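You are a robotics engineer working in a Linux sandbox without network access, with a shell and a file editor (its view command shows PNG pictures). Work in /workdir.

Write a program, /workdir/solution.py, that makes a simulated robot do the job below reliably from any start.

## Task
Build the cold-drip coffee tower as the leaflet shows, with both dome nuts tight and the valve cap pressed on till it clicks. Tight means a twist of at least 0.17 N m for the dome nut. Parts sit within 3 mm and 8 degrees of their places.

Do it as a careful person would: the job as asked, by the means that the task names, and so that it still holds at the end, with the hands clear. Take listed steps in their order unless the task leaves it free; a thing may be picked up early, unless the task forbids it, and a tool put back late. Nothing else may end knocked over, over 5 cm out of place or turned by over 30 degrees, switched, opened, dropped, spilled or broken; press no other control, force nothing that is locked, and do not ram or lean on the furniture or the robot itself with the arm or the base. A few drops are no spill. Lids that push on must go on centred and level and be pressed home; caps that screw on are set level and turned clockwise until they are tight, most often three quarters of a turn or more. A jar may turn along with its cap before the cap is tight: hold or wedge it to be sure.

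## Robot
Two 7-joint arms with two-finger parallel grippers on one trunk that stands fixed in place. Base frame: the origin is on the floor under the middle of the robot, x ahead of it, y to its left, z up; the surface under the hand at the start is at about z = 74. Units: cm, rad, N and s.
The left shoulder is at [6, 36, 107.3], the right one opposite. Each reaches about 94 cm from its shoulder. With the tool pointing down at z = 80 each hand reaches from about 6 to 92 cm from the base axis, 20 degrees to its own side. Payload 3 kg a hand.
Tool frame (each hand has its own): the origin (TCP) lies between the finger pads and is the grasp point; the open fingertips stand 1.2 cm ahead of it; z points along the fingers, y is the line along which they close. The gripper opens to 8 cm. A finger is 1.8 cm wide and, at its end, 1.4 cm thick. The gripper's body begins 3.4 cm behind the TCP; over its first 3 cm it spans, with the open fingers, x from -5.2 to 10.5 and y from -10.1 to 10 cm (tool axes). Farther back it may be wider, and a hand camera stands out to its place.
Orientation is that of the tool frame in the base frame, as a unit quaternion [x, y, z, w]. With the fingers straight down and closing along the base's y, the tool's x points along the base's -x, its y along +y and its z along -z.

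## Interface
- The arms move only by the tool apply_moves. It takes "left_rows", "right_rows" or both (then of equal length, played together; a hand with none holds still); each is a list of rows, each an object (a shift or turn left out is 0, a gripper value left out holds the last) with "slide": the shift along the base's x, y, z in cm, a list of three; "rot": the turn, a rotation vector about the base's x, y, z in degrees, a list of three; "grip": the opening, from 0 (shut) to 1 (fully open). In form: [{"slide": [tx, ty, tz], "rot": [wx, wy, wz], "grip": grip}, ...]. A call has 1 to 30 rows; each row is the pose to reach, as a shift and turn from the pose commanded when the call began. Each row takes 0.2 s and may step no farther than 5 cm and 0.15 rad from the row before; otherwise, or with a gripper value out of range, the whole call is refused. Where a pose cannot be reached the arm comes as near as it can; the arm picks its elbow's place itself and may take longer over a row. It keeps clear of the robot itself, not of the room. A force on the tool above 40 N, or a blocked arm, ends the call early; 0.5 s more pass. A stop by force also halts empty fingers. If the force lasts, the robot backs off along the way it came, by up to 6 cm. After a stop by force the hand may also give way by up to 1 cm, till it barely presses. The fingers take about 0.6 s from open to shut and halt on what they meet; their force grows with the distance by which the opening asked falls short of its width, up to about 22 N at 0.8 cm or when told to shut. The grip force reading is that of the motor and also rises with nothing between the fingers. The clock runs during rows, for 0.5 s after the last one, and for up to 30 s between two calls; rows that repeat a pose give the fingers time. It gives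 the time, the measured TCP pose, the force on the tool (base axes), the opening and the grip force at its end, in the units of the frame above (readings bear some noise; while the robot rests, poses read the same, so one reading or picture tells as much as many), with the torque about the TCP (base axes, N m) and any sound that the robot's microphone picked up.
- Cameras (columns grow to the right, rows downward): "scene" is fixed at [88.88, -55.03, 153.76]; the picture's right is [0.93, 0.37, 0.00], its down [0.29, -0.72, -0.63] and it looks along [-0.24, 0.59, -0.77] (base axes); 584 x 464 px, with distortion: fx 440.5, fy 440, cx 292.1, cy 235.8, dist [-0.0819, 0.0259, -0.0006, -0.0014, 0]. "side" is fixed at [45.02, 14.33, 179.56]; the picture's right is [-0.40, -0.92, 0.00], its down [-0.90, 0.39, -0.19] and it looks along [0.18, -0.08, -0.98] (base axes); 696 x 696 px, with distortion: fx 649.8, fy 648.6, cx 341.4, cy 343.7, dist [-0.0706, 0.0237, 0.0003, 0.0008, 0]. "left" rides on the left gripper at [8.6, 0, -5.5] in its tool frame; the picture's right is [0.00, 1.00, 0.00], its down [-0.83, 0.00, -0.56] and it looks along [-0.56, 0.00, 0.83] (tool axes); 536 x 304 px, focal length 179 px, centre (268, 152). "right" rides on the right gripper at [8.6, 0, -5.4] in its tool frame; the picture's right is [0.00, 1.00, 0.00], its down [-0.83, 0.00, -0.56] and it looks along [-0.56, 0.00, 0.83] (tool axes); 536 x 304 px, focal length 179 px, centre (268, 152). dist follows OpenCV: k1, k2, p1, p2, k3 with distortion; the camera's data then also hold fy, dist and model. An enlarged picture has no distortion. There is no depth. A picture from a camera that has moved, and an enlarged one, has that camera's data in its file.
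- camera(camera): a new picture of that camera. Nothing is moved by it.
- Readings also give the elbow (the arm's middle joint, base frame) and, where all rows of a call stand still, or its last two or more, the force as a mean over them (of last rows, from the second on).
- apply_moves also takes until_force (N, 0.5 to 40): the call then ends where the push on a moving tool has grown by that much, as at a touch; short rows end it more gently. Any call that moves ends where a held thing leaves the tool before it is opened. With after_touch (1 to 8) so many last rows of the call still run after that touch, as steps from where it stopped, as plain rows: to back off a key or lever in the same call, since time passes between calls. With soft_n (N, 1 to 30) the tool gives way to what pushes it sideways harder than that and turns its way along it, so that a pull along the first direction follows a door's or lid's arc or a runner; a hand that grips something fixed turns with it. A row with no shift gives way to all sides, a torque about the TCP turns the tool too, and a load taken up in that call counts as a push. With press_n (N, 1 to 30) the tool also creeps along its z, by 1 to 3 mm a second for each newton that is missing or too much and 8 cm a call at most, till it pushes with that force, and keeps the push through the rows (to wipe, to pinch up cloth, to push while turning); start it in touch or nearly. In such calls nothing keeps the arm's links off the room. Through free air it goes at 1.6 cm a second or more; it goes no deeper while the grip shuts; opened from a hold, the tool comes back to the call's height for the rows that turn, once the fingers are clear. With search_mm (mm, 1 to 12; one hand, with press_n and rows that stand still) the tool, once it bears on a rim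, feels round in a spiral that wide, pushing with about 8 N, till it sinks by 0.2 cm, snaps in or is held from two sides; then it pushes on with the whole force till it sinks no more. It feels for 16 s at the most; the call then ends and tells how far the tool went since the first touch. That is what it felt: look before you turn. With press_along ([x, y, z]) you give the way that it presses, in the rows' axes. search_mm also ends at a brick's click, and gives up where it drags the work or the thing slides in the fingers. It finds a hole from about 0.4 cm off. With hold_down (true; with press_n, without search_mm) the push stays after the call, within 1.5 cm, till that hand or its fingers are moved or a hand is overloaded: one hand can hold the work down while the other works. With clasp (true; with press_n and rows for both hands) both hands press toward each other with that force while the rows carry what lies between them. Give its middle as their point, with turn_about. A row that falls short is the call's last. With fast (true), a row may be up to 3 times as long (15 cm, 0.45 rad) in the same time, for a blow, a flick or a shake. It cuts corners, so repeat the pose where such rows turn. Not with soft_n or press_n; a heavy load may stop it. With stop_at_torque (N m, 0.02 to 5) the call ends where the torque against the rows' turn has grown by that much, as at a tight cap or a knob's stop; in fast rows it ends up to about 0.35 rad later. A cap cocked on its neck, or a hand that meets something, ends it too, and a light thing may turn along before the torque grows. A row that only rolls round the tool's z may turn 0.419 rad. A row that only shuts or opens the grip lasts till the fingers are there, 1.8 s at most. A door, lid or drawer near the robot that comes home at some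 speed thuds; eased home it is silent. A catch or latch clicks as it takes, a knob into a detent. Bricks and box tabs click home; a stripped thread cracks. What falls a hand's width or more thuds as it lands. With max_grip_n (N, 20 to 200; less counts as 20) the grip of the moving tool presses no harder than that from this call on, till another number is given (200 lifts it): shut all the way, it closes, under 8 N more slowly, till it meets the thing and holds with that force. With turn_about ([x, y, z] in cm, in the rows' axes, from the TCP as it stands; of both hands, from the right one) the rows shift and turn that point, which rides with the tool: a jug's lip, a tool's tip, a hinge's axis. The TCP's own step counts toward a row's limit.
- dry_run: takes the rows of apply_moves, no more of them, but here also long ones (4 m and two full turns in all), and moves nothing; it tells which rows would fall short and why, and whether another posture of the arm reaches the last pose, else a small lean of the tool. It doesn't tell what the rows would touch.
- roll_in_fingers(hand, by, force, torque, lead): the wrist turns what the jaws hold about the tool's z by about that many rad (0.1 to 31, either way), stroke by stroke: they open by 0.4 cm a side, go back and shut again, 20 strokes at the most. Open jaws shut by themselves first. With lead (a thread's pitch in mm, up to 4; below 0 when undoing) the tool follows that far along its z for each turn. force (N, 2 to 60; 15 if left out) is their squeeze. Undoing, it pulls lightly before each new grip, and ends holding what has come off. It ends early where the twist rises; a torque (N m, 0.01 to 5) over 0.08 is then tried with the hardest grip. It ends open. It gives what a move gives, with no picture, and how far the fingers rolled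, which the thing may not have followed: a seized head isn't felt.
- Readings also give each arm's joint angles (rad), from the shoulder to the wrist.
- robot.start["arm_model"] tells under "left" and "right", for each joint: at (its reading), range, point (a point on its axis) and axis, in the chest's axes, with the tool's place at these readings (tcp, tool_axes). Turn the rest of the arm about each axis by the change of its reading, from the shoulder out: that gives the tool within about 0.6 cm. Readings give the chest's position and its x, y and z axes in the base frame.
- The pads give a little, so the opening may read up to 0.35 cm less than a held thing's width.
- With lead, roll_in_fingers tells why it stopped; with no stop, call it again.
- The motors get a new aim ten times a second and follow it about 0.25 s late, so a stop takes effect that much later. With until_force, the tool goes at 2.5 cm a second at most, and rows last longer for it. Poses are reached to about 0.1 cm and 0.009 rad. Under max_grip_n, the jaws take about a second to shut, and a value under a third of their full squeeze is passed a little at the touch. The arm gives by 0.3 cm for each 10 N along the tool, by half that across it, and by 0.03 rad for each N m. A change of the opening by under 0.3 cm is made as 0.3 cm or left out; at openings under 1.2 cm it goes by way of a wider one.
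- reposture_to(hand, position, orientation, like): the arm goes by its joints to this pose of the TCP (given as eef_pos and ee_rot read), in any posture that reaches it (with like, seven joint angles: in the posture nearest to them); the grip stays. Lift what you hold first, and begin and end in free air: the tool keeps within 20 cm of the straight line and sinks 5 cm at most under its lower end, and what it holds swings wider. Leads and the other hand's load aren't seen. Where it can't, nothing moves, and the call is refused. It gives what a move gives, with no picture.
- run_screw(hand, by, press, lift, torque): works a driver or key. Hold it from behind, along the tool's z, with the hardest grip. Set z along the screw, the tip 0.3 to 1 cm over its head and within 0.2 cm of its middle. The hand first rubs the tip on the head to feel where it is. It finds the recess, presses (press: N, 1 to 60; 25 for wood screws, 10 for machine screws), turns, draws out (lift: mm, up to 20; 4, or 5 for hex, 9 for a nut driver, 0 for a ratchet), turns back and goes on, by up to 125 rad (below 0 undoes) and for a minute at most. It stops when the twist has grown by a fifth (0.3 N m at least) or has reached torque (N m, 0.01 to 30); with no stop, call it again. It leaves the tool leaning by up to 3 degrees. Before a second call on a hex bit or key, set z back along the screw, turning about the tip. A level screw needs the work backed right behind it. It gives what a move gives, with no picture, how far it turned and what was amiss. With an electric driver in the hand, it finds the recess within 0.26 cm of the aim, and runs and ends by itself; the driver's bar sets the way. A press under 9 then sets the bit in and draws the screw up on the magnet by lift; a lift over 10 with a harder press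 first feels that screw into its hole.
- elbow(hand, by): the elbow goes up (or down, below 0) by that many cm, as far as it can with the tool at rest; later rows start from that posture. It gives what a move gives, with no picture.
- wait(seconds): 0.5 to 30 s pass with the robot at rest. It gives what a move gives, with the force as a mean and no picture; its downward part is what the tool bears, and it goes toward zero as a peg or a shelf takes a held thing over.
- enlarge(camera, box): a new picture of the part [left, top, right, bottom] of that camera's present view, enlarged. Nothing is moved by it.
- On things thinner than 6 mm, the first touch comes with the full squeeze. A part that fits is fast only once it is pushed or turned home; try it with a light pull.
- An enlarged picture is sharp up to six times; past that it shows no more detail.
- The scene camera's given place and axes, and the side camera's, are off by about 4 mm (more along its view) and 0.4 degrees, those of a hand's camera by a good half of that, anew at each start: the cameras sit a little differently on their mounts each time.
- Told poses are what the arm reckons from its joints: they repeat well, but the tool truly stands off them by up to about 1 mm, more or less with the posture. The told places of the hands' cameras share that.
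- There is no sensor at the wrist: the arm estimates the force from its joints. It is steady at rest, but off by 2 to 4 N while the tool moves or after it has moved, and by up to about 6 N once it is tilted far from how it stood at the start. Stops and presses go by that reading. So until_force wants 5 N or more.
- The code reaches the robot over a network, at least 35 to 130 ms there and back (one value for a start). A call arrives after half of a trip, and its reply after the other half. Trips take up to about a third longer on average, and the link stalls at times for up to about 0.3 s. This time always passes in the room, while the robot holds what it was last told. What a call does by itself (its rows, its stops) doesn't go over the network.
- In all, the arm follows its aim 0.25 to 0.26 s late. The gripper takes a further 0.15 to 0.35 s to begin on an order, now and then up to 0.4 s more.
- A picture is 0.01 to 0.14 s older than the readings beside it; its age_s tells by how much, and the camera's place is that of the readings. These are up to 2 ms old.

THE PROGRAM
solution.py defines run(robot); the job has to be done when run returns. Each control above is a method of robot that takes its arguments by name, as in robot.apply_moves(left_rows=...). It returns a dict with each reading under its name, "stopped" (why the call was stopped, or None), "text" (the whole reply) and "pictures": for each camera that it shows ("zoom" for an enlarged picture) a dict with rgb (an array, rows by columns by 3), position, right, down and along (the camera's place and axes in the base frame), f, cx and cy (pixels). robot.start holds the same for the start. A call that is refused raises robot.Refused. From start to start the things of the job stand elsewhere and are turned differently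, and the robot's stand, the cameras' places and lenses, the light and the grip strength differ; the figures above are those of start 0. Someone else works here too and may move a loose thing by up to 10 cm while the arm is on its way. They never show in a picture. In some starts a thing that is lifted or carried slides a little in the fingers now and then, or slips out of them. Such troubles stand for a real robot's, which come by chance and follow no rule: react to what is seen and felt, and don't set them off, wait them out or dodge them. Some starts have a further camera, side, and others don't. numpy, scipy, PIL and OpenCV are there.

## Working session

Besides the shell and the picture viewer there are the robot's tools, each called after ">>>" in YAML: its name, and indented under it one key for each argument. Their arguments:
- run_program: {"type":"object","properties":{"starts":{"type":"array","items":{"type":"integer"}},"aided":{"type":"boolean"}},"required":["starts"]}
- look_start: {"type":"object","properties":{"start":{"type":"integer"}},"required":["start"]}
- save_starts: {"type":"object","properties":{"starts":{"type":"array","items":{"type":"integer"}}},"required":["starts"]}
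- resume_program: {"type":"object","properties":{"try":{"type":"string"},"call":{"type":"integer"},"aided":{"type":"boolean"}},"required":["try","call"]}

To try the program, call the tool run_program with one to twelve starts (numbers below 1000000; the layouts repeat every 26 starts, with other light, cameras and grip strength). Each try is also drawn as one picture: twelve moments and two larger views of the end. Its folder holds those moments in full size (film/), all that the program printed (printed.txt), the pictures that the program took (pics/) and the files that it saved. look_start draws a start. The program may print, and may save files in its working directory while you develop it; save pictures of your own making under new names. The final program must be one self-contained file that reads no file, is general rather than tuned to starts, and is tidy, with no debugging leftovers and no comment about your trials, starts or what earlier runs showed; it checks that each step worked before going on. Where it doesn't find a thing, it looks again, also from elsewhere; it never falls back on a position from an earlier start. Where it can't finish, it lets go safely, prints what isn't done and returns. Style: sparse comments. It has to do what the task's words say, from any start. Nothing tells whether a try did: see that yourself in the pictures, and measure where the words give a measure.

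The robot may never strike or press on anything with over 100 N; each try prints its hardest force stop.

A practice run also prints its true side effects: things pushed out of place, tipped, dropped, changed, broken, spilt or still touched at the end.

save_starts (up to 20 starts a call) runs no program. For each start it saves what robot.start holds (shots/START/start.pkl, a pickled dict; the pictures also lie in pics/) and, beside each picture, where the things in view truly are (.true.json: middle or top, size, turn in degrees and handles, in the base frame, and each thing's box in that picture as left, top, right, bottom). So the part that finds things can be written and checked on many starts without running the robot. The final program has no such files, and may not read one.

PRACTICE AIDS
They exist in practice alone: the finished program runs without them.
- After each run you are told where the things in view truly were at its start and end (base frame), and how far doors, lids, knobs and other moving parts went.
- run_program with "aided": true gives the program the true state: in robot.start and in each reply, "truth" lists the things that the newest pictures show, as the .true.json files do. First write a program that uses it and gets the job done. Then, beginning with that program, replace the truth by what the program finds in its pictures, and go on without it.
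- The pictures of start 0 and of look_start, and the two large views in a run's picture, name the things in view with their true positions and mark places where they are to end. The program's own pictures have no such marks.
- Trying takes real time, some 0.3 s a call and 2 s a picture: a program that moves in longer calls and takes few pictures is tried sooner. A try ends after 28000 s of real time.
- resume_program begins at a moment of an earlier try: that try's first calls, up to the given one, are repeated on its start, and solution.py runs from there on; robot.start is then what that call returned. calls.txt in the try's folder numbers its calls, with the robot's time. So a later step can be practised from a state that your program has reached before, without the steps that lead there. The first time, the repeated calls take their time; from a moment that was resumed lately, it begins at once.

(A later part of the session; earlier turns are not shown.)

```bash
cd /workdir; wc -l dev/p[0-9]_*.py; cp -r dev dev_ctx11_backup 2>/dev/null; du -sh dev_ctx11_backup; cat dev/p9_build.py
```

```text
   149 dev/p1_geom.py
   159 dev/p2_parts.py
   229 dev/p3_view.py
   313 dev/p4_find.py
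   217 dev/p5_arm.py
   204 dev/p6_plan.py
   131 dev/p7_rig.py
   199 dev/p8_world.py
   571 dev/p9_build.py
  2172 total
484K	dev_ctx11_backup


# ---------------------------------------------------------------- building

HOVER = 2.2
TIGHT = 0.19
AWKWARD = 8
ATTEMPTS = 6
RETRY_SHIFTS = np.array([(0, 0, 0), (0, 0, 0), (0.17, 0, 0), (-0.17, 0, 0), (0, 0.17, 0), (0, -0.17, 0)])


class Builder(World):
    def __init__(self, robot):
        super().__init__(robot)
        self.tried, self.doubts = [], []

    def place_of(self, step):
        kind, side, z = STEPS[step]
        return Body(kind, self.tower[0].T @ pose((side * POST_X, 0, z)))

    def parents(self, step):
        return [self.tower[k] for k in PARENTS[step]]

    def mouth(self, step, body):
        """Where a member of the tower takes the part of that step."""
        place = self.place_of(step)
        x = POST_X * round(carry(inverse(body.T), place.T[:3, 3])[0] / POST_X) * (body.width > POST_X)
        return np.r_[carry(body.T, (x, 0, 3.0 if place.kind == 'needle' else body.height))[:2], place.T[2, 3]]

    def seat_of(self, step, end):
        """The planned end pose, brought onto the parts that take it as they now stand."""
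        kind, parents = STEPS[step][0], self.parents(step)
        mouths = [self.mouth(step, body) for body in parents[:2 if kind == 'shelf' else 1]]
        line = mouths[0] - mouths[1] if kind == 'shelf' else parents[0].T[:3, 0]
        turn = 0 if kind in ROUND else (np.degrees(np.arctan2(line[1], line[0])) - yaw_of(end) + 45) % 90 - 45
        return pose(np.mean(mouths, 0), spin(Z, turn) @ end[:3, :3])

    def goal(self, step, scene, tower):
        place, grip = self.place_of(step), GRIPS[STEPS[step][0]]
        site = self.rig.arms, place.at(shifted(place.T, grip.drop * Z)), scene, grip.depth + HOVER - grip.drop, retreat(place)
        if place.kind != 'nut':
            return Site(*site)
        posts = [body for body in tower if body.kind == 'upper post']
        return NutSite(sorted(posts, key=lambda post: post is not tower[PARENTS[step][0]]), *site)

    def at_seat(self, part, within=1.5):
        return together(part, self.place_of(len(self.tower) - 1), within)

    def plan(self, step, tower, loose):
        """The part that is best taken for a step, its ways to its place, and that place."""
        parts, options = [part for part in loose if part.kind == STEPS[step][0]], []
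        for part in [part for part in parts if together(part, self.place_of(step))] or parts:
            rest = [body for body in loose if body is not part]
            scene = Scene(tower + rest + self.fixtures, clutter=self.clutter)
            goal = self.goal(step, scene, tower)
            if part.kind == 'nut' and together(part, goal.part):
                part.T = pose(part.T[:3, 3], goal.part.T[:3, :3])
                return part, transfers(goal, goal), goal
            blocked = any(covers(body, part) or goal.part.distance(body.skin()).min() < 0 for body in rest)
            options.append((part, [] if blocked else transfers(Site(self.rig.arms, part, scene), goal), goal))
        if not options:
            raise Trouble(f'no {STEPS[step][0]} is found')
        return min(options, key=lambda option: (price(option[1]), -option[0].centre[2]))

    def prospects(self):
        """The loose parts with their places, and the cost of bringing them there when their turn comes."""
        tower, loose, found = list(self.tower), list(self.loose), []
        for step in range(len(tower) - 1, len(STEPS)):
            if any(part.kind == STEPS[step][0] for part in loose):
                part, ways, goal = self.plan(step, tower, loose)
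                loose.remove(part)
                found.append((part, goal, price(ways)))
            tower.append(self.place_of(step))
        return found

    def spots(self, kind, others, leaning, shunned):
        """Poses in which a part could be put down for a while, the handiest first, each with the pose
        that it settles in."""
        for holder in self.fixtures:
            for x in (4.6, -4.6) if kind in VESSELS and holder.kind == 'holder' else ():
                if all(body.distance(carry(holder.T, (x, 0, 6))) > 3.3 for body in others if body is not holder):
                    yield (holder.T @ pose((x, 0, 0.9)),) * 2
        grid = np.stack(np.meshgrid(np.arange(36, 90), np.arange(-52, 53), TABLE + 1.0, indexing='ij'), -1)[:, :, 0]
        inside = np.apply_along_axis(lambda point: cv2.pointPolygonTest(self.area, point[:2], True), 2, grid)
        gaps = [body.distance(grid + rise * Z) for body in others for rise in (0, 2)]
        gaps += [body.distance(grid) - 8 for body in shunned]
        room = np.float32(np.min(gaps + [Scene([], clutter=self.clutter).room(grid) + 1, inside + 1.5], 0))
        effort = np.hypot(grid[..., 0] - 56, grid[..., 1] / 2) / 4
        for rest, settled in staging_rests(Body(kind), leaning):
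            found = []
            for yaw in range(0, 360 if any(rest) else 1 if kind in ROUND else 180, 45):
                poses = [resting(kind, (*tilts, 0), yaw).T for tilts in (rest, settled)]
                outline = cv2.convexHull(np.int32(np.round(Body(kind, poses[0]).skin()[:, 1::-1]) + 12))
                gap = cv2.erode(room, cv2.fillConvexPoly(np.zeros((25, 25), np.uint8), outline, 1))
                cost = np.where(gap > 0.8, effort - np.minimum(gap, 6), np.inf)
                for _ in range(10 if rest == settled else 4):
                    if np.isfinite(cost.min()):
                        spot = grid.reshape(-1, 3)[cost.argmin()]
                        found.append((cost.min(), tuple(shifted(T, spot * (1, 1, 0)) for T in poses)))
                        cost[np.linalg.norm(grid - spot, axis=2) < 11] = np.inf
            yield from (poses for _, poses in sorted(found, key=lambda pair: pair[0]))

    def stopover(self, source, goal, now, shunned=(), leaning=False):
        """The ways to a spot on the table from which a part is brought to its goal at less cost than now."""
        arms, part, best = self.rig.arms, source.part, (now - 1, [])
        for T, settled in self.spots(part.kind, source.scene.bodies, leaning, shunned):
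            ways = transfers(source, Site(arms, part.at(T), source.scene), (6, 9, 9, 0)[:3 + leaning])
            if price(ways) < best[0]:
                onward = transfers(Site(arms, part.at(settled), goal.scene), goal, (6, 0))
                best = min(best, (max(price(ways), price(onward)), ways), key=lambda pair: pair[0])
            if best[1] and best[0] < (9 if now > 1.5 * AWKWARD else 5.5):
                break
        return best[1]

    def stage(self, part, goal, now, shunned=()):
        """Puts a part down where it is easier to bring to its goal from, if there is such a place."""
        if self.at_seat(part) or any(covers(body, part) for body in self.loose if body is not part):
            return False
        source = Site(self.rig.arms, part, Scene(self.bodies(part), clutter=self.clutter))
        ways = self.stopover(source, goal, now, shunned, now > 1.5 * AWKWARD)
        if ways:
            way = self.choose(ways)
            self.pick(part, way)
        else:
            way = now == np.inf and self.hand_over(part, source, goal, shunned)
        if way:
            self.put_down(way.hand, way.end)
            self.tried = []
            if part.worth == np.inf:
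                self.survey()
        return bool(way)

    def hand_over(self, part, source, goal, shunned):
        """Picks up a part that lies the wrong way up and passes it to the other hand. Gives that hand's way."""
        for first in pickups(source) if angle(part.T[:3, 2], Z) > 45 else ():
            site = meeting(self.rig.arms, part, source.scene, first.hand, first.hold)
            ways = site and self.stopover(site, goal, np.inf, shunned)
            if ways:
                break
        else:
            return None
        self.pick(part, self.choose([first]))
        self.pass_on(site, ways[0])
        return ways[0]

    def pass_on(self, site, way):
        rig, grip = self.rig, GRIPS[site.part.kind]
        self.travel(site.giver, site.part.T @ site.hold)
        self.travel(way.hand, backed(site.part.T @ way.hold, BACK_OFF), grip.width + grip.gap)
        self.look_at_held(site.giver)
        T = self.in_hands()[0].T @ way.hold
        rig.settle(way.hand, backed(T, BACK_OFF - 2))
        if rig.feel(way.hand, T, 10, 0.5):
            raise Trouble(f'the hand met something on its way to the {site.part.kind}')
        rig.settle(way.hand, T)
        self.close_on(way.hand, site.part)
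        self.held[way.hand], self.grasped = (self.held.pop(site.giver)[0], way.hold), way.hold
        self.withdraw(site.giver, grip.width + grip.gap)
        self.park(site.giver)

    def make_room(self, part, place):
        """Moves aside the nearest thing that may be in the way of a part or of its place."""
        def distance(entry):
            return min(body.distance(entry[0].skin()).min() for body in (part, place))

        near = [entry for entry in self.prospects() if entry[0] is not part and distance(entry) < 8]
        return any(self.stage(body, goal, np.inf, (part, place)) for body, goal, _ in sorted(near, key=distance))

    def choose(self, ways):
        """The best way, counting against it those like it that have just failed."""
        way = min(ways, key=lambda way: way.cost + sum(1 + 2 * (way.number == old.number)
                                                       for old in self.tried if old.hand == way.hand))
        self.tried.append(way)
        return way

    def close_on(self, hand, part):
        if not -0.65 < self.rig.jaws(hand, 0) - GRIPS[part.kind].width < 0.15:
            raise Trouble(f'the {part.kind} is not in the fingers')

    def grasp(self, part, way):
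        rig, hand, grip = self.rig, way.hand, GRIPS[part.kind]
        balls, part.worth = hand_balls(grip.width + grip.gap), np.inf

        def short_by(distance):
            T = part.T @ way.hold
            lowest = np.min(carry(T, balls[:, :3])[:, 2] - balls[:, 3])
            return backed(shifted(T, max(TABLE + 0.05 - lowest, 0) * Z), distance)

        self.travel(hand, short_by(BACK_OFF), grip.width + grip.gap)
        for _ in range(3):
            seen, views = part.at(part.T), rig.watch(hand, part.skin())
            if refit(seen, views, self.bodies(part), 0.7) < (0.22 if part.ringed else 0.45):
                raise Trouble(f'the {part.kind} is no longer where it was')
            if part.kind in UNDERSIDES and is_mistaken(seen, views[0], self.bodies(part)):
                part.T, part.worth = turned_over(seen), 0
                raise Trouble(f'the {part.kind} lies the other way up')
            moved, part.T = np.abs(seen.skin() - part.skin()).max(), seen.T
            rig.settle(hand, short_by(BACK_OFF if moved > 0.5 else BACK_OFF - 1))
            if moved <= 0.5:
                break
        if rig.feel(hand, short_by(0.3), 10, 0.5):
            raise Trouble(f'the hand met something on its way to the {part.kind}')
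        rig.settle(hand, short_by(0))
        hold = inverse(part.T) @ rig.tool(hand)
        self.close_on(hand, part)
        self.loose.remove(part)
        self.held[hand], self.grasped = (part, hold), hold

    def pick(self, part, way):
        self.grasp(part, way)
        if self.at_seat(part):
            rise = GRIPS[part.kind].depth + HOVER
        else:
            rise, part.origin = LIFT, part.T
        self.rig.move(way.hand, shifted(self.rig.tool(way.hand), rise * Z), step=1.5)
        self.look_at_held(way.hand)

    def look_at_held(self, hand):
        self.track_held(hand, self.rig.watch(hand, self.in_hands()[0].skin()))

    def release(self, hand):
        rig, (part, hold) = self.rig, self.held.pop(hand)
        part.T, part.worth = rig.tool(hand) @ inverse(hold), 0
        self.loose.append(part)
        self.withdraw(hand, GRIPS[part.kind].width + GRIPS[part.kind].gap, retreat(part))

    def withdraw(self, hand, opening, by=BACK_OFF):
        if self.rig.gripping(hand):
            self.rig.jaws(hand, opening)
        self.rig.move(hand, backed(self.rig.tool(hand), by), step=1.5)

    def workable(self, hand, T, rise):
        """Whether the hand can still bring a part to that pose after the part has swung in the fingers."""
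        rig, hold = self.rig, self.held[hand][1]
        if np.degrees(np.linalg.norm(difference(hold, self.grasped)[1])) < 6:
            return True
        cost, _ = rig.arms[hand].rate((T @ hold)[None], self.scene(hand), rig.width(hand), rise, 0, -0.2, False)
        return np.isfinite(cost[0])

    def landing(self, hand, end):
        """The pose nearest to the wanted one in which the held part can be put down."""
        part, hold = self.held[hand]
        poses = [shifted(T, max(TABLE - part.at(T).skin()[:, 2].min(), 0) * Z)
                 for T in end @ between(hold, self.grasped, np.linspace(0, 1, 5)) @ inverse(hold)]
        return next((T for T in poses if self.workable(hand, T, LIFT)), poses[-1])

    def put_down(self, hand, wanted):
        rig, part = self.rig, self.held[hand][0]
        self.travel(hand, shifted(self.landing(hand, wanted), LIFT * Z) @ self.held[hand][1])
        with suppress(Trouble):
            self.look_at_held(hand)
        end = self.landing(hand, wanted)
        deepest = part.at(end).skin()[:, 2].min() - TABLE + 1.2
        for shift in RETRY_SHIFTS[1:]:
            rig.settle(hand, shifted(end, shift + (LIFT - 1) * Z) @ self.held[hand][1])
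            if not rig.feel(hand, shifted(end, shift - deepest * Z) @ self.held[hand][1], 6):
                raise Trouble(f'nothing bears the {part.kind}')
            if self.in_hands()[0].T[2, 3] - end[2, 3] < 0.8:
                break
        self.release(hand)
        worth = refit(part, rig.watch(hand, part.skin()), self.bodies(part))
        part.worth = worth if worth > 0.7 and is_borne(part, self.bodies(part)) else np.inf
        self.park(hand)

    def aim(self, hand, step, end):
        """Looks at the held part together with what takes it, and gives its end pose."""
        part, parents = self.in_hands()[0], self.parents(step)
        points = np.vstack([body.skin() for body in parents])
        views = self.rig.watch(hand, np.vstack([part.skin(), points[np.linalg.norm(points - end[:3, 3], axis=1) < 11]]))
        self.track_held(hand, views)
        if part.kind != 'shelf':
            self.track(parents, views)
        return self.seat_of(step, end)

    def stands(self, hand, end):
        """Whether the held post has gone onto its peg, and not swung or slid past it."""
        self.look_at_held(hand)
        off = self.in_hands()[0].T[:3, 3] - end[:3, 3]
        return np.hypot(*off[:2]) < 0.7 and off[2] < 0.8

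    def insert(self, hand, step, end):
< truncated lines 294-295 >
...self.rig, self.held[hand][0], GRIPS[STEPS[step][0]]

        def over(height, shift=0):
            if not self.workable(hand, shifted(end, grip.drop * Z), grip.depth + HOVER - grip.drop):
                raise Trouble(f'the {part.kind} has swung too far in the fingers')
            return shifted(end, height * Z + shift) @ self.held[hand][1]

        def seated():
            return abs(self.in_hands()[0].T[2, 3] - end[2, 3] - grip.drop - grip.stand / 2) < 0.35 + grip.stand / 2

        end = self.seat_of(step, end)
        self.travel(hand, over(grip.depth + HOVER))
        self.track_base(hand)
        end = self.aim(hand, step, end)
        for shift in RETRY_SHIFTS:
            rig.move(hand, over(grip.depth + 1.0), step=1.2)
            end = self.aim(hand, step, end)
            rig.settle(hand, over(grip.depth + 0.45, shift))
            if part.kind == 'lid':
                if rig.feel(hand, over(grip.depth - 1.0, shift), 7):
                    continue
                self.look_at_held(hand)
                if angle(part.T[:3, 2], Z) > 4:
                    continue
                needle, tank = self.parents(step)
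                end, needle.T = pose(self.mouth(step, tank), end[:3, :3]), leanings(needle)[0]
                rig.settle(hand, over(grip.depth - 1.2))
            met = rig.feel(hand, over(grip.drop or -0.8, shift), 8)
            if met and not seated() and part.width < 1.5:
                rig.feel_round(hand)
            if seated() and (met or grip.drop) and ('post' not in part.kind or self.stands(hand, end)):
                return end
        rig.move(hand, over(grip.depth + HOVER), step=1.2)
        raise Trouble(f'the {part.kind} does not go into its seat')

    def steady(self, hand, post, hold):
        """Takes hold of a post from the side and brings it upright and square."""
        rig, step = self.rig, self.tower.index(post) - 1
        self.travel(hand, backed(post.T @ hold, BACK_OFF), 3.6)
        self.track_base(hand)
        self.track([post], rig.watch(hand, post.skin()))
        place = self.place_of(step).T
        square = place @ pose(R=spin(Z, 90 * round((yaw_of(post.T) - yaw_of(place)) / 90)))
        T = pose((post.T @ hold)[:3, 3], (square @ hold)[:3, :3])
        rig.settle(hand, backed(T, BACK_OFF - 1))
        if rig.feel(hand, T, 10, 0.5) or not 1.7 < rig.jaws(hand, 0) < 2.3:
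            raise Trouble('the post is not in the fingers')
        rig.settle(hand, shifted(square @ hold, (rig.tool(hand) - square @ hold)[2, 3] * Z))
        post.T = square

    def lean(self):
        """The motion by which the tower's frame is seen to have tipped to one side, if it has."""
        base, wood = self.tower[0].T, ('shelf', 'lower post', 'upper post')
        solids = tuple(replace(s, x=side * POST_X, z0=s.z0 + z, z1=s.z1 + z, holes=())
                       for kind, side, z in STEPS[:len(self.tower) - 1] if kind in wood for s in SHAPES[kind][:1])
        frame, pivot = Body('frame', base, solids), carry(base, 2.8 * Z)
        guesses = [turned(base, spin(base[:3, 0], lean), pivot) for lean in (3, -3, 6, -6)]
        motions = motions_at(pivot, [2 * base[:3, 0], 0.5 * Z], [0.05 * X, 0.05 * Y, 0.03 * Z])
        others = [body for body in self.bodies() if body.kind not in wood]
        share = best_fit(frame, guesses, self.rig.watch('left', frame.skin()), others, motions, 0.3)
        return frame.T @ inverse(base) if share > 0.35 and angle(frame.T[:3, 2], Z) > 1.3 else None

    def keep_upright(self):
        """The posts have enough play for the tower to stay leaning once it is nudged. Sets it straight if so."""
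        frame, posts = self.tower[3:], [body for body in self.tower if body.kind == 'upper post']
        lean = self.lean() if posts else None
        if lean is not None:
            upright = [body.T for body in frame]
            try:
                for body in frame:
                    body.T = lean @ body.T
                _, hand, post, hold = min(((cost, hand, post, hold) for hand, post in product(HANDS, posts) for cost, hold, _
                                           in side_holds(self.rig.arms[hand], post, self.scene(hand))), key=lambda way: way[0])
                self.steady(hand, post, hold)
            finally:
                for body, T in zip(frame, upright):
                    body.T = T
            self.withdraw(hand, 3.6)
            self.park(hand)

    def free_turn(self, hand, seated, axis, way):
        """How many degrees the hand can turn round the nut, anticlockwise (1) or clockwise (-1)."""
        path = np.array([turned(seated, spin(Z, way * turn), axis) for turn in range(5, 171, 5)])
        scene = self.scene(hand)
        scene.balls[:, 3] -= 0.4
        ease, gap = self.rig.arms[hand].sweep(self.rig.joints(hand), path, scene, hand_balls(3.7))
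        return 5 * int(np.cumprod((ease > 0) & (gap > 0.1)).sum())

    def tighten(self, hand, end, post_held):
        """Turns the nut down in strokes, till one after the other is stopped at once by its twist. A post that
        is not held would turn along: then the strokes are short, and press on it."""
        rig, start, (nut, hold) = self.rig, self.rig.tool(hand), self.held[hand]
        axis, lowest = (start @ inverse(hold))[:3, 3], min((end @ hold)[2, 3] - start[2, 3], 0)
        span, press = (170, {}) if post_held else (75, {'press_n': 11, 'press_along': [0, 0, -1]})
        forth = min(self.free_turn(hand, shifted(start, lowest * Z), axis, -1), span)
        back = min(self.free_turn(hand, shifted(start, lowest * Z), axis, 1), span - forth)
        if back + forth < 45:
            raise Trouble('there is no room to turn the nut')
        nut.T, nut.worth, at, total, firm = end, 0, 0.0, 0.0, 0
        self.loose.append(self.held.pop(hand)[0])

        def sweep(to, opening=None, step=7.0, **options):
            turns = np.r_[[at] * 3 * ('press_n' in options), np.linspace(at, to, int(abs(to - at) / step) + 2)[1:]]
            sunk = np.maximum(-0.05 - (total + (opening is None) * (at - turns)) / 3600, lowest)
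            path = np.array([shifted(turned(start, spin(Z, turn), axis), z * Z) for turn, z in zip(turns, sunk)])
            stopped = rig.play({hand: path}, opening, **options)
            return stopped, to + np.degrees(difference(path[-1], rig.tool(hand))[1][2])

        while total < 8.5 * 360 and (firm < 3 or total < 5 * 360):
            stopped, reached = sweep(8 - forth, stop_at_torque=TIGHT, **press)
            firm = firm + 1 if stopped and at - reached < 40 else 0
            total, at = total + max(at - reached, 30), reached
            rig.jaws(hand, 3.7)
            at = sweep(back, 3.7)[1]
            if not 2.25 < rig.jaws(hand, 0) < 2.7:
                raise Trouble('the nut is not in the fingers')
        sweep(back - 37, step=3.0)
        self.withdraw(hand, 3.7, retreat(nut))

    def clicked(self, part):
        return part.kind == 'cap' and 'snap' in self.rig.sounds and self.at_seat(part)

    def has_caught(self, part):
        """Whether a part would take others along if it were lifted off its seat again."""
        return self.clicked(part) or part.kind == 'nut' and self.at_seat(part, 0.95)

    def press_cap(self, hand, end):
        for force in (14, 20, 26):
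            if not self.clicked(self.in_hands()[0]):
                self.rig.feel(hand, shifted(end, -1.0 * Z) @ self.held[hand][1], force, 0.2)
        if not self.clicked(self.in_hands()[0]):
            raise Trouble('the cap did not click')

    def inspect(self, hand, part, end):
        """Looks at a part in its seat, from elsewhere if need be. Tells whether it is seen, and whether it sits right."""
        turns = [2 * X, 2 * Y] + ([] if part.kind in ROUND else [2 * Z])
        motions, views = motions_at(end[:3, 3], turns, [0.08 * X, 0.08 * Y, 0.25 * Z]), []
        for vantage in [None] + vantages(self.rig.arms[hand], part.centre, 20, self.scene(hand), 2):
            if vantage is not None:
                self.travel(hand, vantage)
            points, part.T = part.at(end).skin(), end
            views += [self.rig.look(hand, points)] if views else self.rig.watch(hand, points)
            seen = best_fit(part, leanings(part), views, self.bodies(part), motions, 0.4) > part.fair_share
            off, lean = part.T[:3, 3] - end[:3, 3], angle(part.T[:3, 2], Z) / (2 if part.kind == 'needle' else 1)
            if seen and abs(off[2]) < 0.3 and np.hypot(*off[:2]) < 0.5 and lean < 5:
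                return True, True
        return seen, False

    def verify(self, hand, part, end):
        """Takes a part that was felt to go home as built in, unless it is seen to sit badly or to lie elsewhere."""
        seen, sits = self.inspect(hand, part, end)
        if seen and not sits and len(self.tried) < 2 and part.kind not in ('filter', 'nut', 'cap'):
            raise Trouble(f'the {part.kind} does not sit in its place')
        if not seen:
            part.T, part.worth = end, np.inf
            self.park(hand)
            self.survey()
            if part in self.loose and not self.at_seat(part):
                raise Trouble(f'the {part.kind} is not in its place')
        if not sits:
            self.doubts.append(len(self.tower))
        part.T = pose(np.r_[part.T[:2, 3], end[2, 3]], part.T[:3, :3]) if sits else end
        (self.loose if part in self.loose else self.missing).remove(part)
        self.tower.append(part)

    def leaves_room(self, helper, T, part, way):
        """Whether the part can be picked up while the helping hand is at that pose."""
        arms = self.rig.arms
        scene = Scene(self.bodies(part), arms[helper].all_balls(arms[helper].posture(T[None])[0], 3.2))
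        return arms[way.hand].rate((part.T @ way.hold)[None], scene, 4.0, LIFT, BACK_OFF)[0][0] < way.cost + 1

    def screw_on(self, step, part, way, goal):
        hand, helper, own = way.hand, other(way.hand), self.parents(step)[0]
        post, hold = goal.steady[hand, way.number]
        if self.at_seat(part):
            self.steady(helper, post, hold)
            self.grasp(part, way)
            end = self.seat_of(step, way.end)
        elif len(self.tried) < 2 and self.leaves_room(helper, post.T @ hold, part, way):
            self.steady(helper, post, hold)
            self.pick(part, way)
            end = self.insert(hand, step, way.end)
        else:
            self.pick(part, way)
            self.travel(hand, self.rig.arms[hand].home)
            self.steady(helper, post, hold)
            end = self.insert(hand, step, way.end)
        self.tighten(hand, end, post is own)
        self.withdraw(helper, 3.6)
        self.park(helper)
        return end

    def set_on(self, step, part, way):
        rig, hand = self.rig, way.hand
        if self.clicked(part):
            return self.seat_of(step, way.end)
        if part.kind == 'shelf':
            self.travel(hand, shifted(way.end, (GRIPS['shelf'].depth + HOVER) * Z) @ way.hold)
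            self.track_base(hand)
            self.track(self.parents(step), rig.watch(hand, np.vstack([post.skin() for post in self.parents(step)])))
        self.pick(part, way)
        end = self.insert(hand, step, way.end)
        if part.kind == 'cap':
            self.press_cap(hand, end)
        self.release(hand)
        return end

    def do_step(self, step):
        part, ways, goal = self.plan(step, self.tower, self.loose)
        for _ in range(3):
            if price(ways) <= AWKWARD:
                break
            if not self.stage(part, goal, price(ways)) and (ways or not self.make_room(part, goal.part)):
                break
            part, ways, goal = self.plan(step, self.tower, self.loose)
        if not ways:
            part.worth = np.inf
            raise Trouble(f'no way is found to bring the {part.kind} to its place')
        way = self.choose(ways)
        end = self.screw_on(step, part, way, goal) if part.kind == 'nut' else self.set_on(step, part, way)
        self.verify(way.hand, part, end)
        self.tried = []
        self.park(way.hand)

    def let_go(self):
        """Puts back what is held and takes both hands out of the way."""
        rig = self.rig
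        for hand, (part, hold) in list(self.held.items()):
            part.T = rig.tool(hand) @ inverse(hold)
            if rig.width(hand) < 0.3 or rig.has_dropped(hand):
                self.missing.append(self.held.pop(hand)[0])
            elif self.has_caught(part):
                self.release(hand)
            elif self.at_seat(part, GRIPS[part.kind].depth + 1):
                rise = STEPS[len(self.tower) - 1][2] + TABLE + GRIPS[part.kind].depth + HOVER - part.T[2, 3]
                rig.move(hand, shifted(rig.tool(hand), rise * Z), step=1.2)
        for hand in sorted(HANDS, key=lambda hand: hand in self.held):
            if hand in self.held:
                self.put_down(hand, self.held[hand][0].origin)
            elif not rig.parked(hand):
                self.withdraw(hand, rig.width(hand) + 1.2)
            self.park(hand)

    def carry_on(self, failures):
        if self.tower:
            self.let_go()
        self.survey(max(failures - 1, 0))
        self.keep_upright()
        pending = [entry for entry in self.prospects() if entry[2] > AWKWARD]
        while len(self.tower) <= len(STEPS):
            pending = [entry for entry in pending if entry[0] in self.loose and not self.stage(*entry)]
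            self.do_step(len(self.tower) - 1)
            self.keep_upright()

    def build(self):
        failures = Counter()
        while len(self.tower) <= len(STEPS) and failures[len(self.tower)] < ATTEMPTS:
            try:
                self.carry_on(failures[len(self.tower)])
            except Exception as trouble:
                print('Trouble:', trouble)
                failures[len(self.tower)] += 1
        for _ in range(3):
            with suppress(Exception):
                self.let_go()
        for number, (kind, _, _) in enumerate(STEPS, 1):
            if number >= len(self.tower):
                print(f'Not done: step {number}, the {kind}.')
            elif number in self.doubts:
                print(f'Step {number}: the {kind} was felt to go home, but not seen to sit right.')


def staging_rests(part, leaning):
    """Roll and pitch at which a part may be let go on the table, each with those that it settles at."""
    if part.height > 8:
        return [((0, pitch),) * 2 for pitch in LYING[part.kind]]
    tilts = [(12, 0), (22, 0)] if part.kind == 'shelf' else [(0, 22), (0, 42)] if part.height < 5 else []
    return [(tilt, (0, 0)) for tilt in [(0, 0)] + (tilts if leaning else [])]


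def covers(upper, lower):
    """Whether a thing lies on another."""
    if upper.kind == lower.kind == 'shelf':
        return upper.distance(lower.skin() + 1.2 * Z).min() < -0.3
    return upper.centre[2] > lower.centre[2] + 0.6 and lower.distance(upper.skin() - 0.6 * Z).min() < -0.3


def run(robot):
    Builder(robot).build()
```

```bash
cd /workdir; cat dev/p8_world.py
```

```text
# ---------------------------------------------------------------- keeping track of things

SURVEY = (((46, 40), (46, -8)), ((46, 8), (46, -42)), ((66, 4), (66, -40)), ((66, 40), (66, -4)))
SURVEY_SHIFTS = np.array([(0, 0), (-6, 6), (-3, -6)])
KIT = ('base', 'full rack', 'leaflet', 'shelf', 'shelf', 'rest', 'holder', 'tank', 'glass', 'flask', 'lid', 'funnel',
       'sieve', 'filter', 'cap', 'nut', 'nut')


class World:
    """What is known of the table, and the moves that keep clear of it."""

    def __init__(self, robot):
        self.rig = Rig(robot)
        self.tower, self.loose, self.fixtures, self.missing = [], [], [], []
        self.clutter, self.area, self.before, self.held, self.grasped = None, None, None, {}, None

    def bodies(self, *but):
        return [body for body in self.tower + self.loose + self.fixtures if body not in but]

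    def round_about(self, *but):
        """All that may hide a thing."""
        return self.bodies(*but) + self.in_hands()

    def scene(self, hand, *but):
        idle = other(hand)
        balls = self.rig.arms[idle].all_balls(self.rig.joints(idle), self.rig.width(idle))
        return Scene(self.bodies(*but), balls, self.clutter)

    def travel(self, hand, goal, opening=None):
        rig, balls = self.rig, hand_balls(max(opening or 0, self.rig.width(hand)))
        if hand in self.held:
            part, hold = self.held[hand]
            balls = np.vstack([balls, np.insert(part.at(inverse(hold)).skin(), 3, 0, 1)])
        for T in rig.arms[hand].route(rig.joints(hand), rig.tool(hand), goal, self.scene(hand), balls):
            rig.move(hand, T, opening, 3.0 if hand in self.held else 4.5)

    def park(self, hand):
        rig, arm = self.rig, self.rig.arms[hand]
        if not rig.parked(hand) or rig.width(hand) < 7.5:
            self.travel(hand, arm.home, 8.0)
        if np.abs(rig.joints(hand) - arm.home_joints).max() > 0.15:
            rig.reposture(hand)

    def photograph(self, shift):
        """Views of the whole table, by hand."""
        rig, views = self.rig, {hand: [] for hand in HANDS}
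        z = max([112] + [body.T[2, 3] + body.height + 6 for body in self.tower])
        rig.move_both({hand: lifted(rig.tool(hand), z) for hand in HANDS})
        for spots in SURVEY:
            rig.move_both({hand: pose(np.r_[spot + shift, z], DOWN) for hand, spot in zip(HANDS, spots)})
            for hand in HANDS:
                views[hand].append(rig.panorama(hand))
        rig.move_both({hand: lifted(rig.arms[hand].home, z) for hand in HANDS})
        for hand in HANDS:
            self.park(hand)
        return views

    def calibrate(self, hand, base, wide):
        rig, close = self.rig, []
        near, far = (vantages(rig.arms[hand], base.centre, distance, self.scene(hand), 3) for distance in (27, 41))
        for T in near + far[::-1]:
            self.travel(hand, T)
            close.append(rig.look(hand, base.skin()))
        self.park(hand)
        close.append(rig.look(hand, base.skin()))
        mount, quality = calibrate(base.at(base.T), close + wide, self.bodies(base))
        if len(close) < 4 or quality < 0.45:
            raise Trouble(f'the {hand} camera could not be calibrated')
        rig.mounts[hand] = mount
        for view in wide:
            view.T = view.told @ mount

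    def find(self, views):
        """Looks for the missing things. Of those that were seen before, the surest is taken first."""
        def locate(body):
            return Survey(views, self.bodies(), self.before).locate(body)

        guesses = {body: locate(body) for body in self.missing if body.T is not None}
        for body in sorted(self.missing, key=lambda body: -guesses[body].worth if guesses.get(body) else 0):
            seen = guesses.get(body)
            if body.T is None or seen and any(together(seen, part, 2.5) for part in self.loose):
                seen = locate(body)
            if seen:
                self.missing.remove(body)
                body.T, body.origin, body.worth = seen.T, seen.T, seen.worth
                if body.kind == 'full rack':
                    self.fixtures.append(Body('rack', body.T))
                    self.loose += [Body(kind, body.T @ pose((x, 0, z))) for kind, x, z in RACKED]
                else:
                    group = self.tower if body.kind == 'base' else self.loose if body.kind in GRIPS else self.fixtures
                    group.append(body)

    def take_stock(self, views):
        self.tower, self.loose, self.fixtures, self.missing = [], [], [], [Body(kind) for kind in KIT]
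        self.find(views)
        if not self.tower:
            raise Trouble('the base is not to be seen')

    def recheck(self, views):
        """Fits all things anew. Parts that no longer show as well as they did count as missing."""
        for body in [self.tower[0]] + [body for body in self.fixtures if body.kind in ('holder', 'rack')]:
            seen = body.at(body.T)
            if refit(seen, views, self.bodies(body)) < 0.4:
                seen = Survey(views, self.bodies(body, *self.tower * (body.kind == 'base'))).locate(body) or body
            if body.kind != 'base':
                body.T = seen.T
            elif np.abs(seen.skin() - body.skin()).max() > 0.5:
                self.move_tower(seen.T @ pose(R=spin(Z, 180 * (seen.T[:, 0] @ body.T[:, 0] < 0))))
        for part in [part for part in self.loose if part.worth]:
            seen = part.at(part.T)
            if part.worth < np.inf and refit(seen, views, self.bodies(part)) > min(part.worth - 0.1, 0.85):
                part.T = seen.T
            else:
                self.loose.remove(part)
                self.missing.append(part)

    def survey(self, first=0):
        """Looks over the table, and again from elsewhere while a part is missing."""
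        for shift in np.roll(SURVEY_SHIFTS, -first, 0):
            by_hand = self.photograph(shift)
            views = by_hand['left'] + by_hand['right']
            if self.area is None:
                self.take_stock(views)
                for hand in HANDS:
                    self.calibrate(hand, self.tower[0], by_hand[hand])
                self.take_stock(views)
                feet = np.vstack([body.skin() for body in self.bodies() if body.kind != 'leaflet'])
                self.area = cv2.convexHull(np.float32(feet[:, :2]))
            else:
                self.recheck(views)
                self.find(views)
            self.clutter = clutter_map(views, self.bodies())
            if all(body.kind in ('rest', 'holder', 'leaflet') for body in self.missing):
                self.before = self.before or Survey(views, [body.at(body.T) for body in self.bodies()])
                break
        for view in self.before.views if self.before else ():
            view.cache.clear()

    def track_base(self, hand):
        """Follows the base with all that stands on it, if the camera has it in view."""
        base = self.tower[0]
        if self.rig.sees(hand, base.skin()):
            seen, view, others = base.at(base.T), self.rig.look(hand, base.skin()), self.round_about(base)
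            share = fit(seen, [view], others, motions_at(base.centre, [0.7 * Z], [0.2 * X, 0.2 * Y]), 0.5)
            if share > 0.3:
                self.move_tower(seen.T)
            elif share < 0.2 and len(view.edges(base, others, 0.3)[0]) > 100:
                raise Trouble('the base is no longer where it was')

    def move_tower(self, T):
        move = T @ inverse(self.tower[0].T)
        for body in self.tower:
            body.T = move @ body.T

    def in_hands(self):
        return [part.at(self.rig.tool(hand) @ inverse(hold)) for hand, (part, hold) in self.held.items()]

    def track(self, members, views):
        """Fits members of the tower, which may lean and turn a little in their seats."""
        for body in members:
            turns = [] if body.kind == 'base' else [0.8 * X, 0.8 * Y]
            turns += [] if body.kind in ROUND else [(1.5 if body.kind == 'upper post' else 0.7) * Z]
            seen = body.at(body.T)
            motions = motions_at(body.T[:3, 3], turns, [0.1 * X, 0.1 * Y])
            guesses = leanings(body) if body is self.tower[-1] else []
            if best_fit(seen, guesses, views, self.round_about(body), motions, 0.3) > 0.25:
                body.T = seen.T

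    def track_held(self, hand, views):
        """Fits the part in the fingers. It stays square between the pads, but may slide and swing there."""
        (part, hold), tool = self.held[hand], self.rig.tool(hand)
        if self.rig.width(hand) < GRIPS[part.kind].width - 0.75:
            raise Trouble(f'the {part.kind} has slid down to its narrow end')
        across, closing, along = tool[:3, :3].T
        down, large = closing * closing[2] - Z, part.radius > 2
        motions = motions_at(tool[:3, 3], [(2 if large else 0.7) * closing, 0.25 * across],
                             [0.3 * down, 0.06 * across, 0.06 * along])
        sunk, side, swing = ((0, 0.6, 1.2, -0.6, 1.9), (0, 0.6, -0.6), (0, 8, -8, 17, -17, 28, -28, 42, -42))
        likely = product(sunk[:3], side[:1], swing[:3 if large else 1])
        unlikely = product(sunk, side, swing) if large else product(sunk[:2], side[:1], swing)
        for slips in (list(likely)[1:], list(unlikely)[1:]):
            part.T = tool @ inverse(hold)
            guesses = [shifted(turned(part.T, spin(closing, swing), tool[:3, 3]), sunk * down + side * np.cross(closing, down))
                       for sunk, side, swing in slips] + [tool @ inverse(self.grasped)]
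            handicaps = [0.15 if side or swing else 0.1 for _, side, swing in slips] + [0.01]
            share = best_fit(part, guesses, views, self.bodies(), motions, 0.35, handicaps)
            if share > part.fair_share - 0.08:
                break
        if share < 0.2:
            raise Trouble(f'the {part.kind} is not seen in the fingers')
        self.held[hand] = part, inverse(part.T) @ tool


def leanings(body):
    """The poses into which a part may tip in its seat: only the needle has much play."""
    upright = pose(body.T[:3, 3] + 1.5 * (body.T[:3, 2] - Z))
    return tipped(upright, ((3.3, 6), (6.5, 10))) if body.kind == 'needle' else []
```

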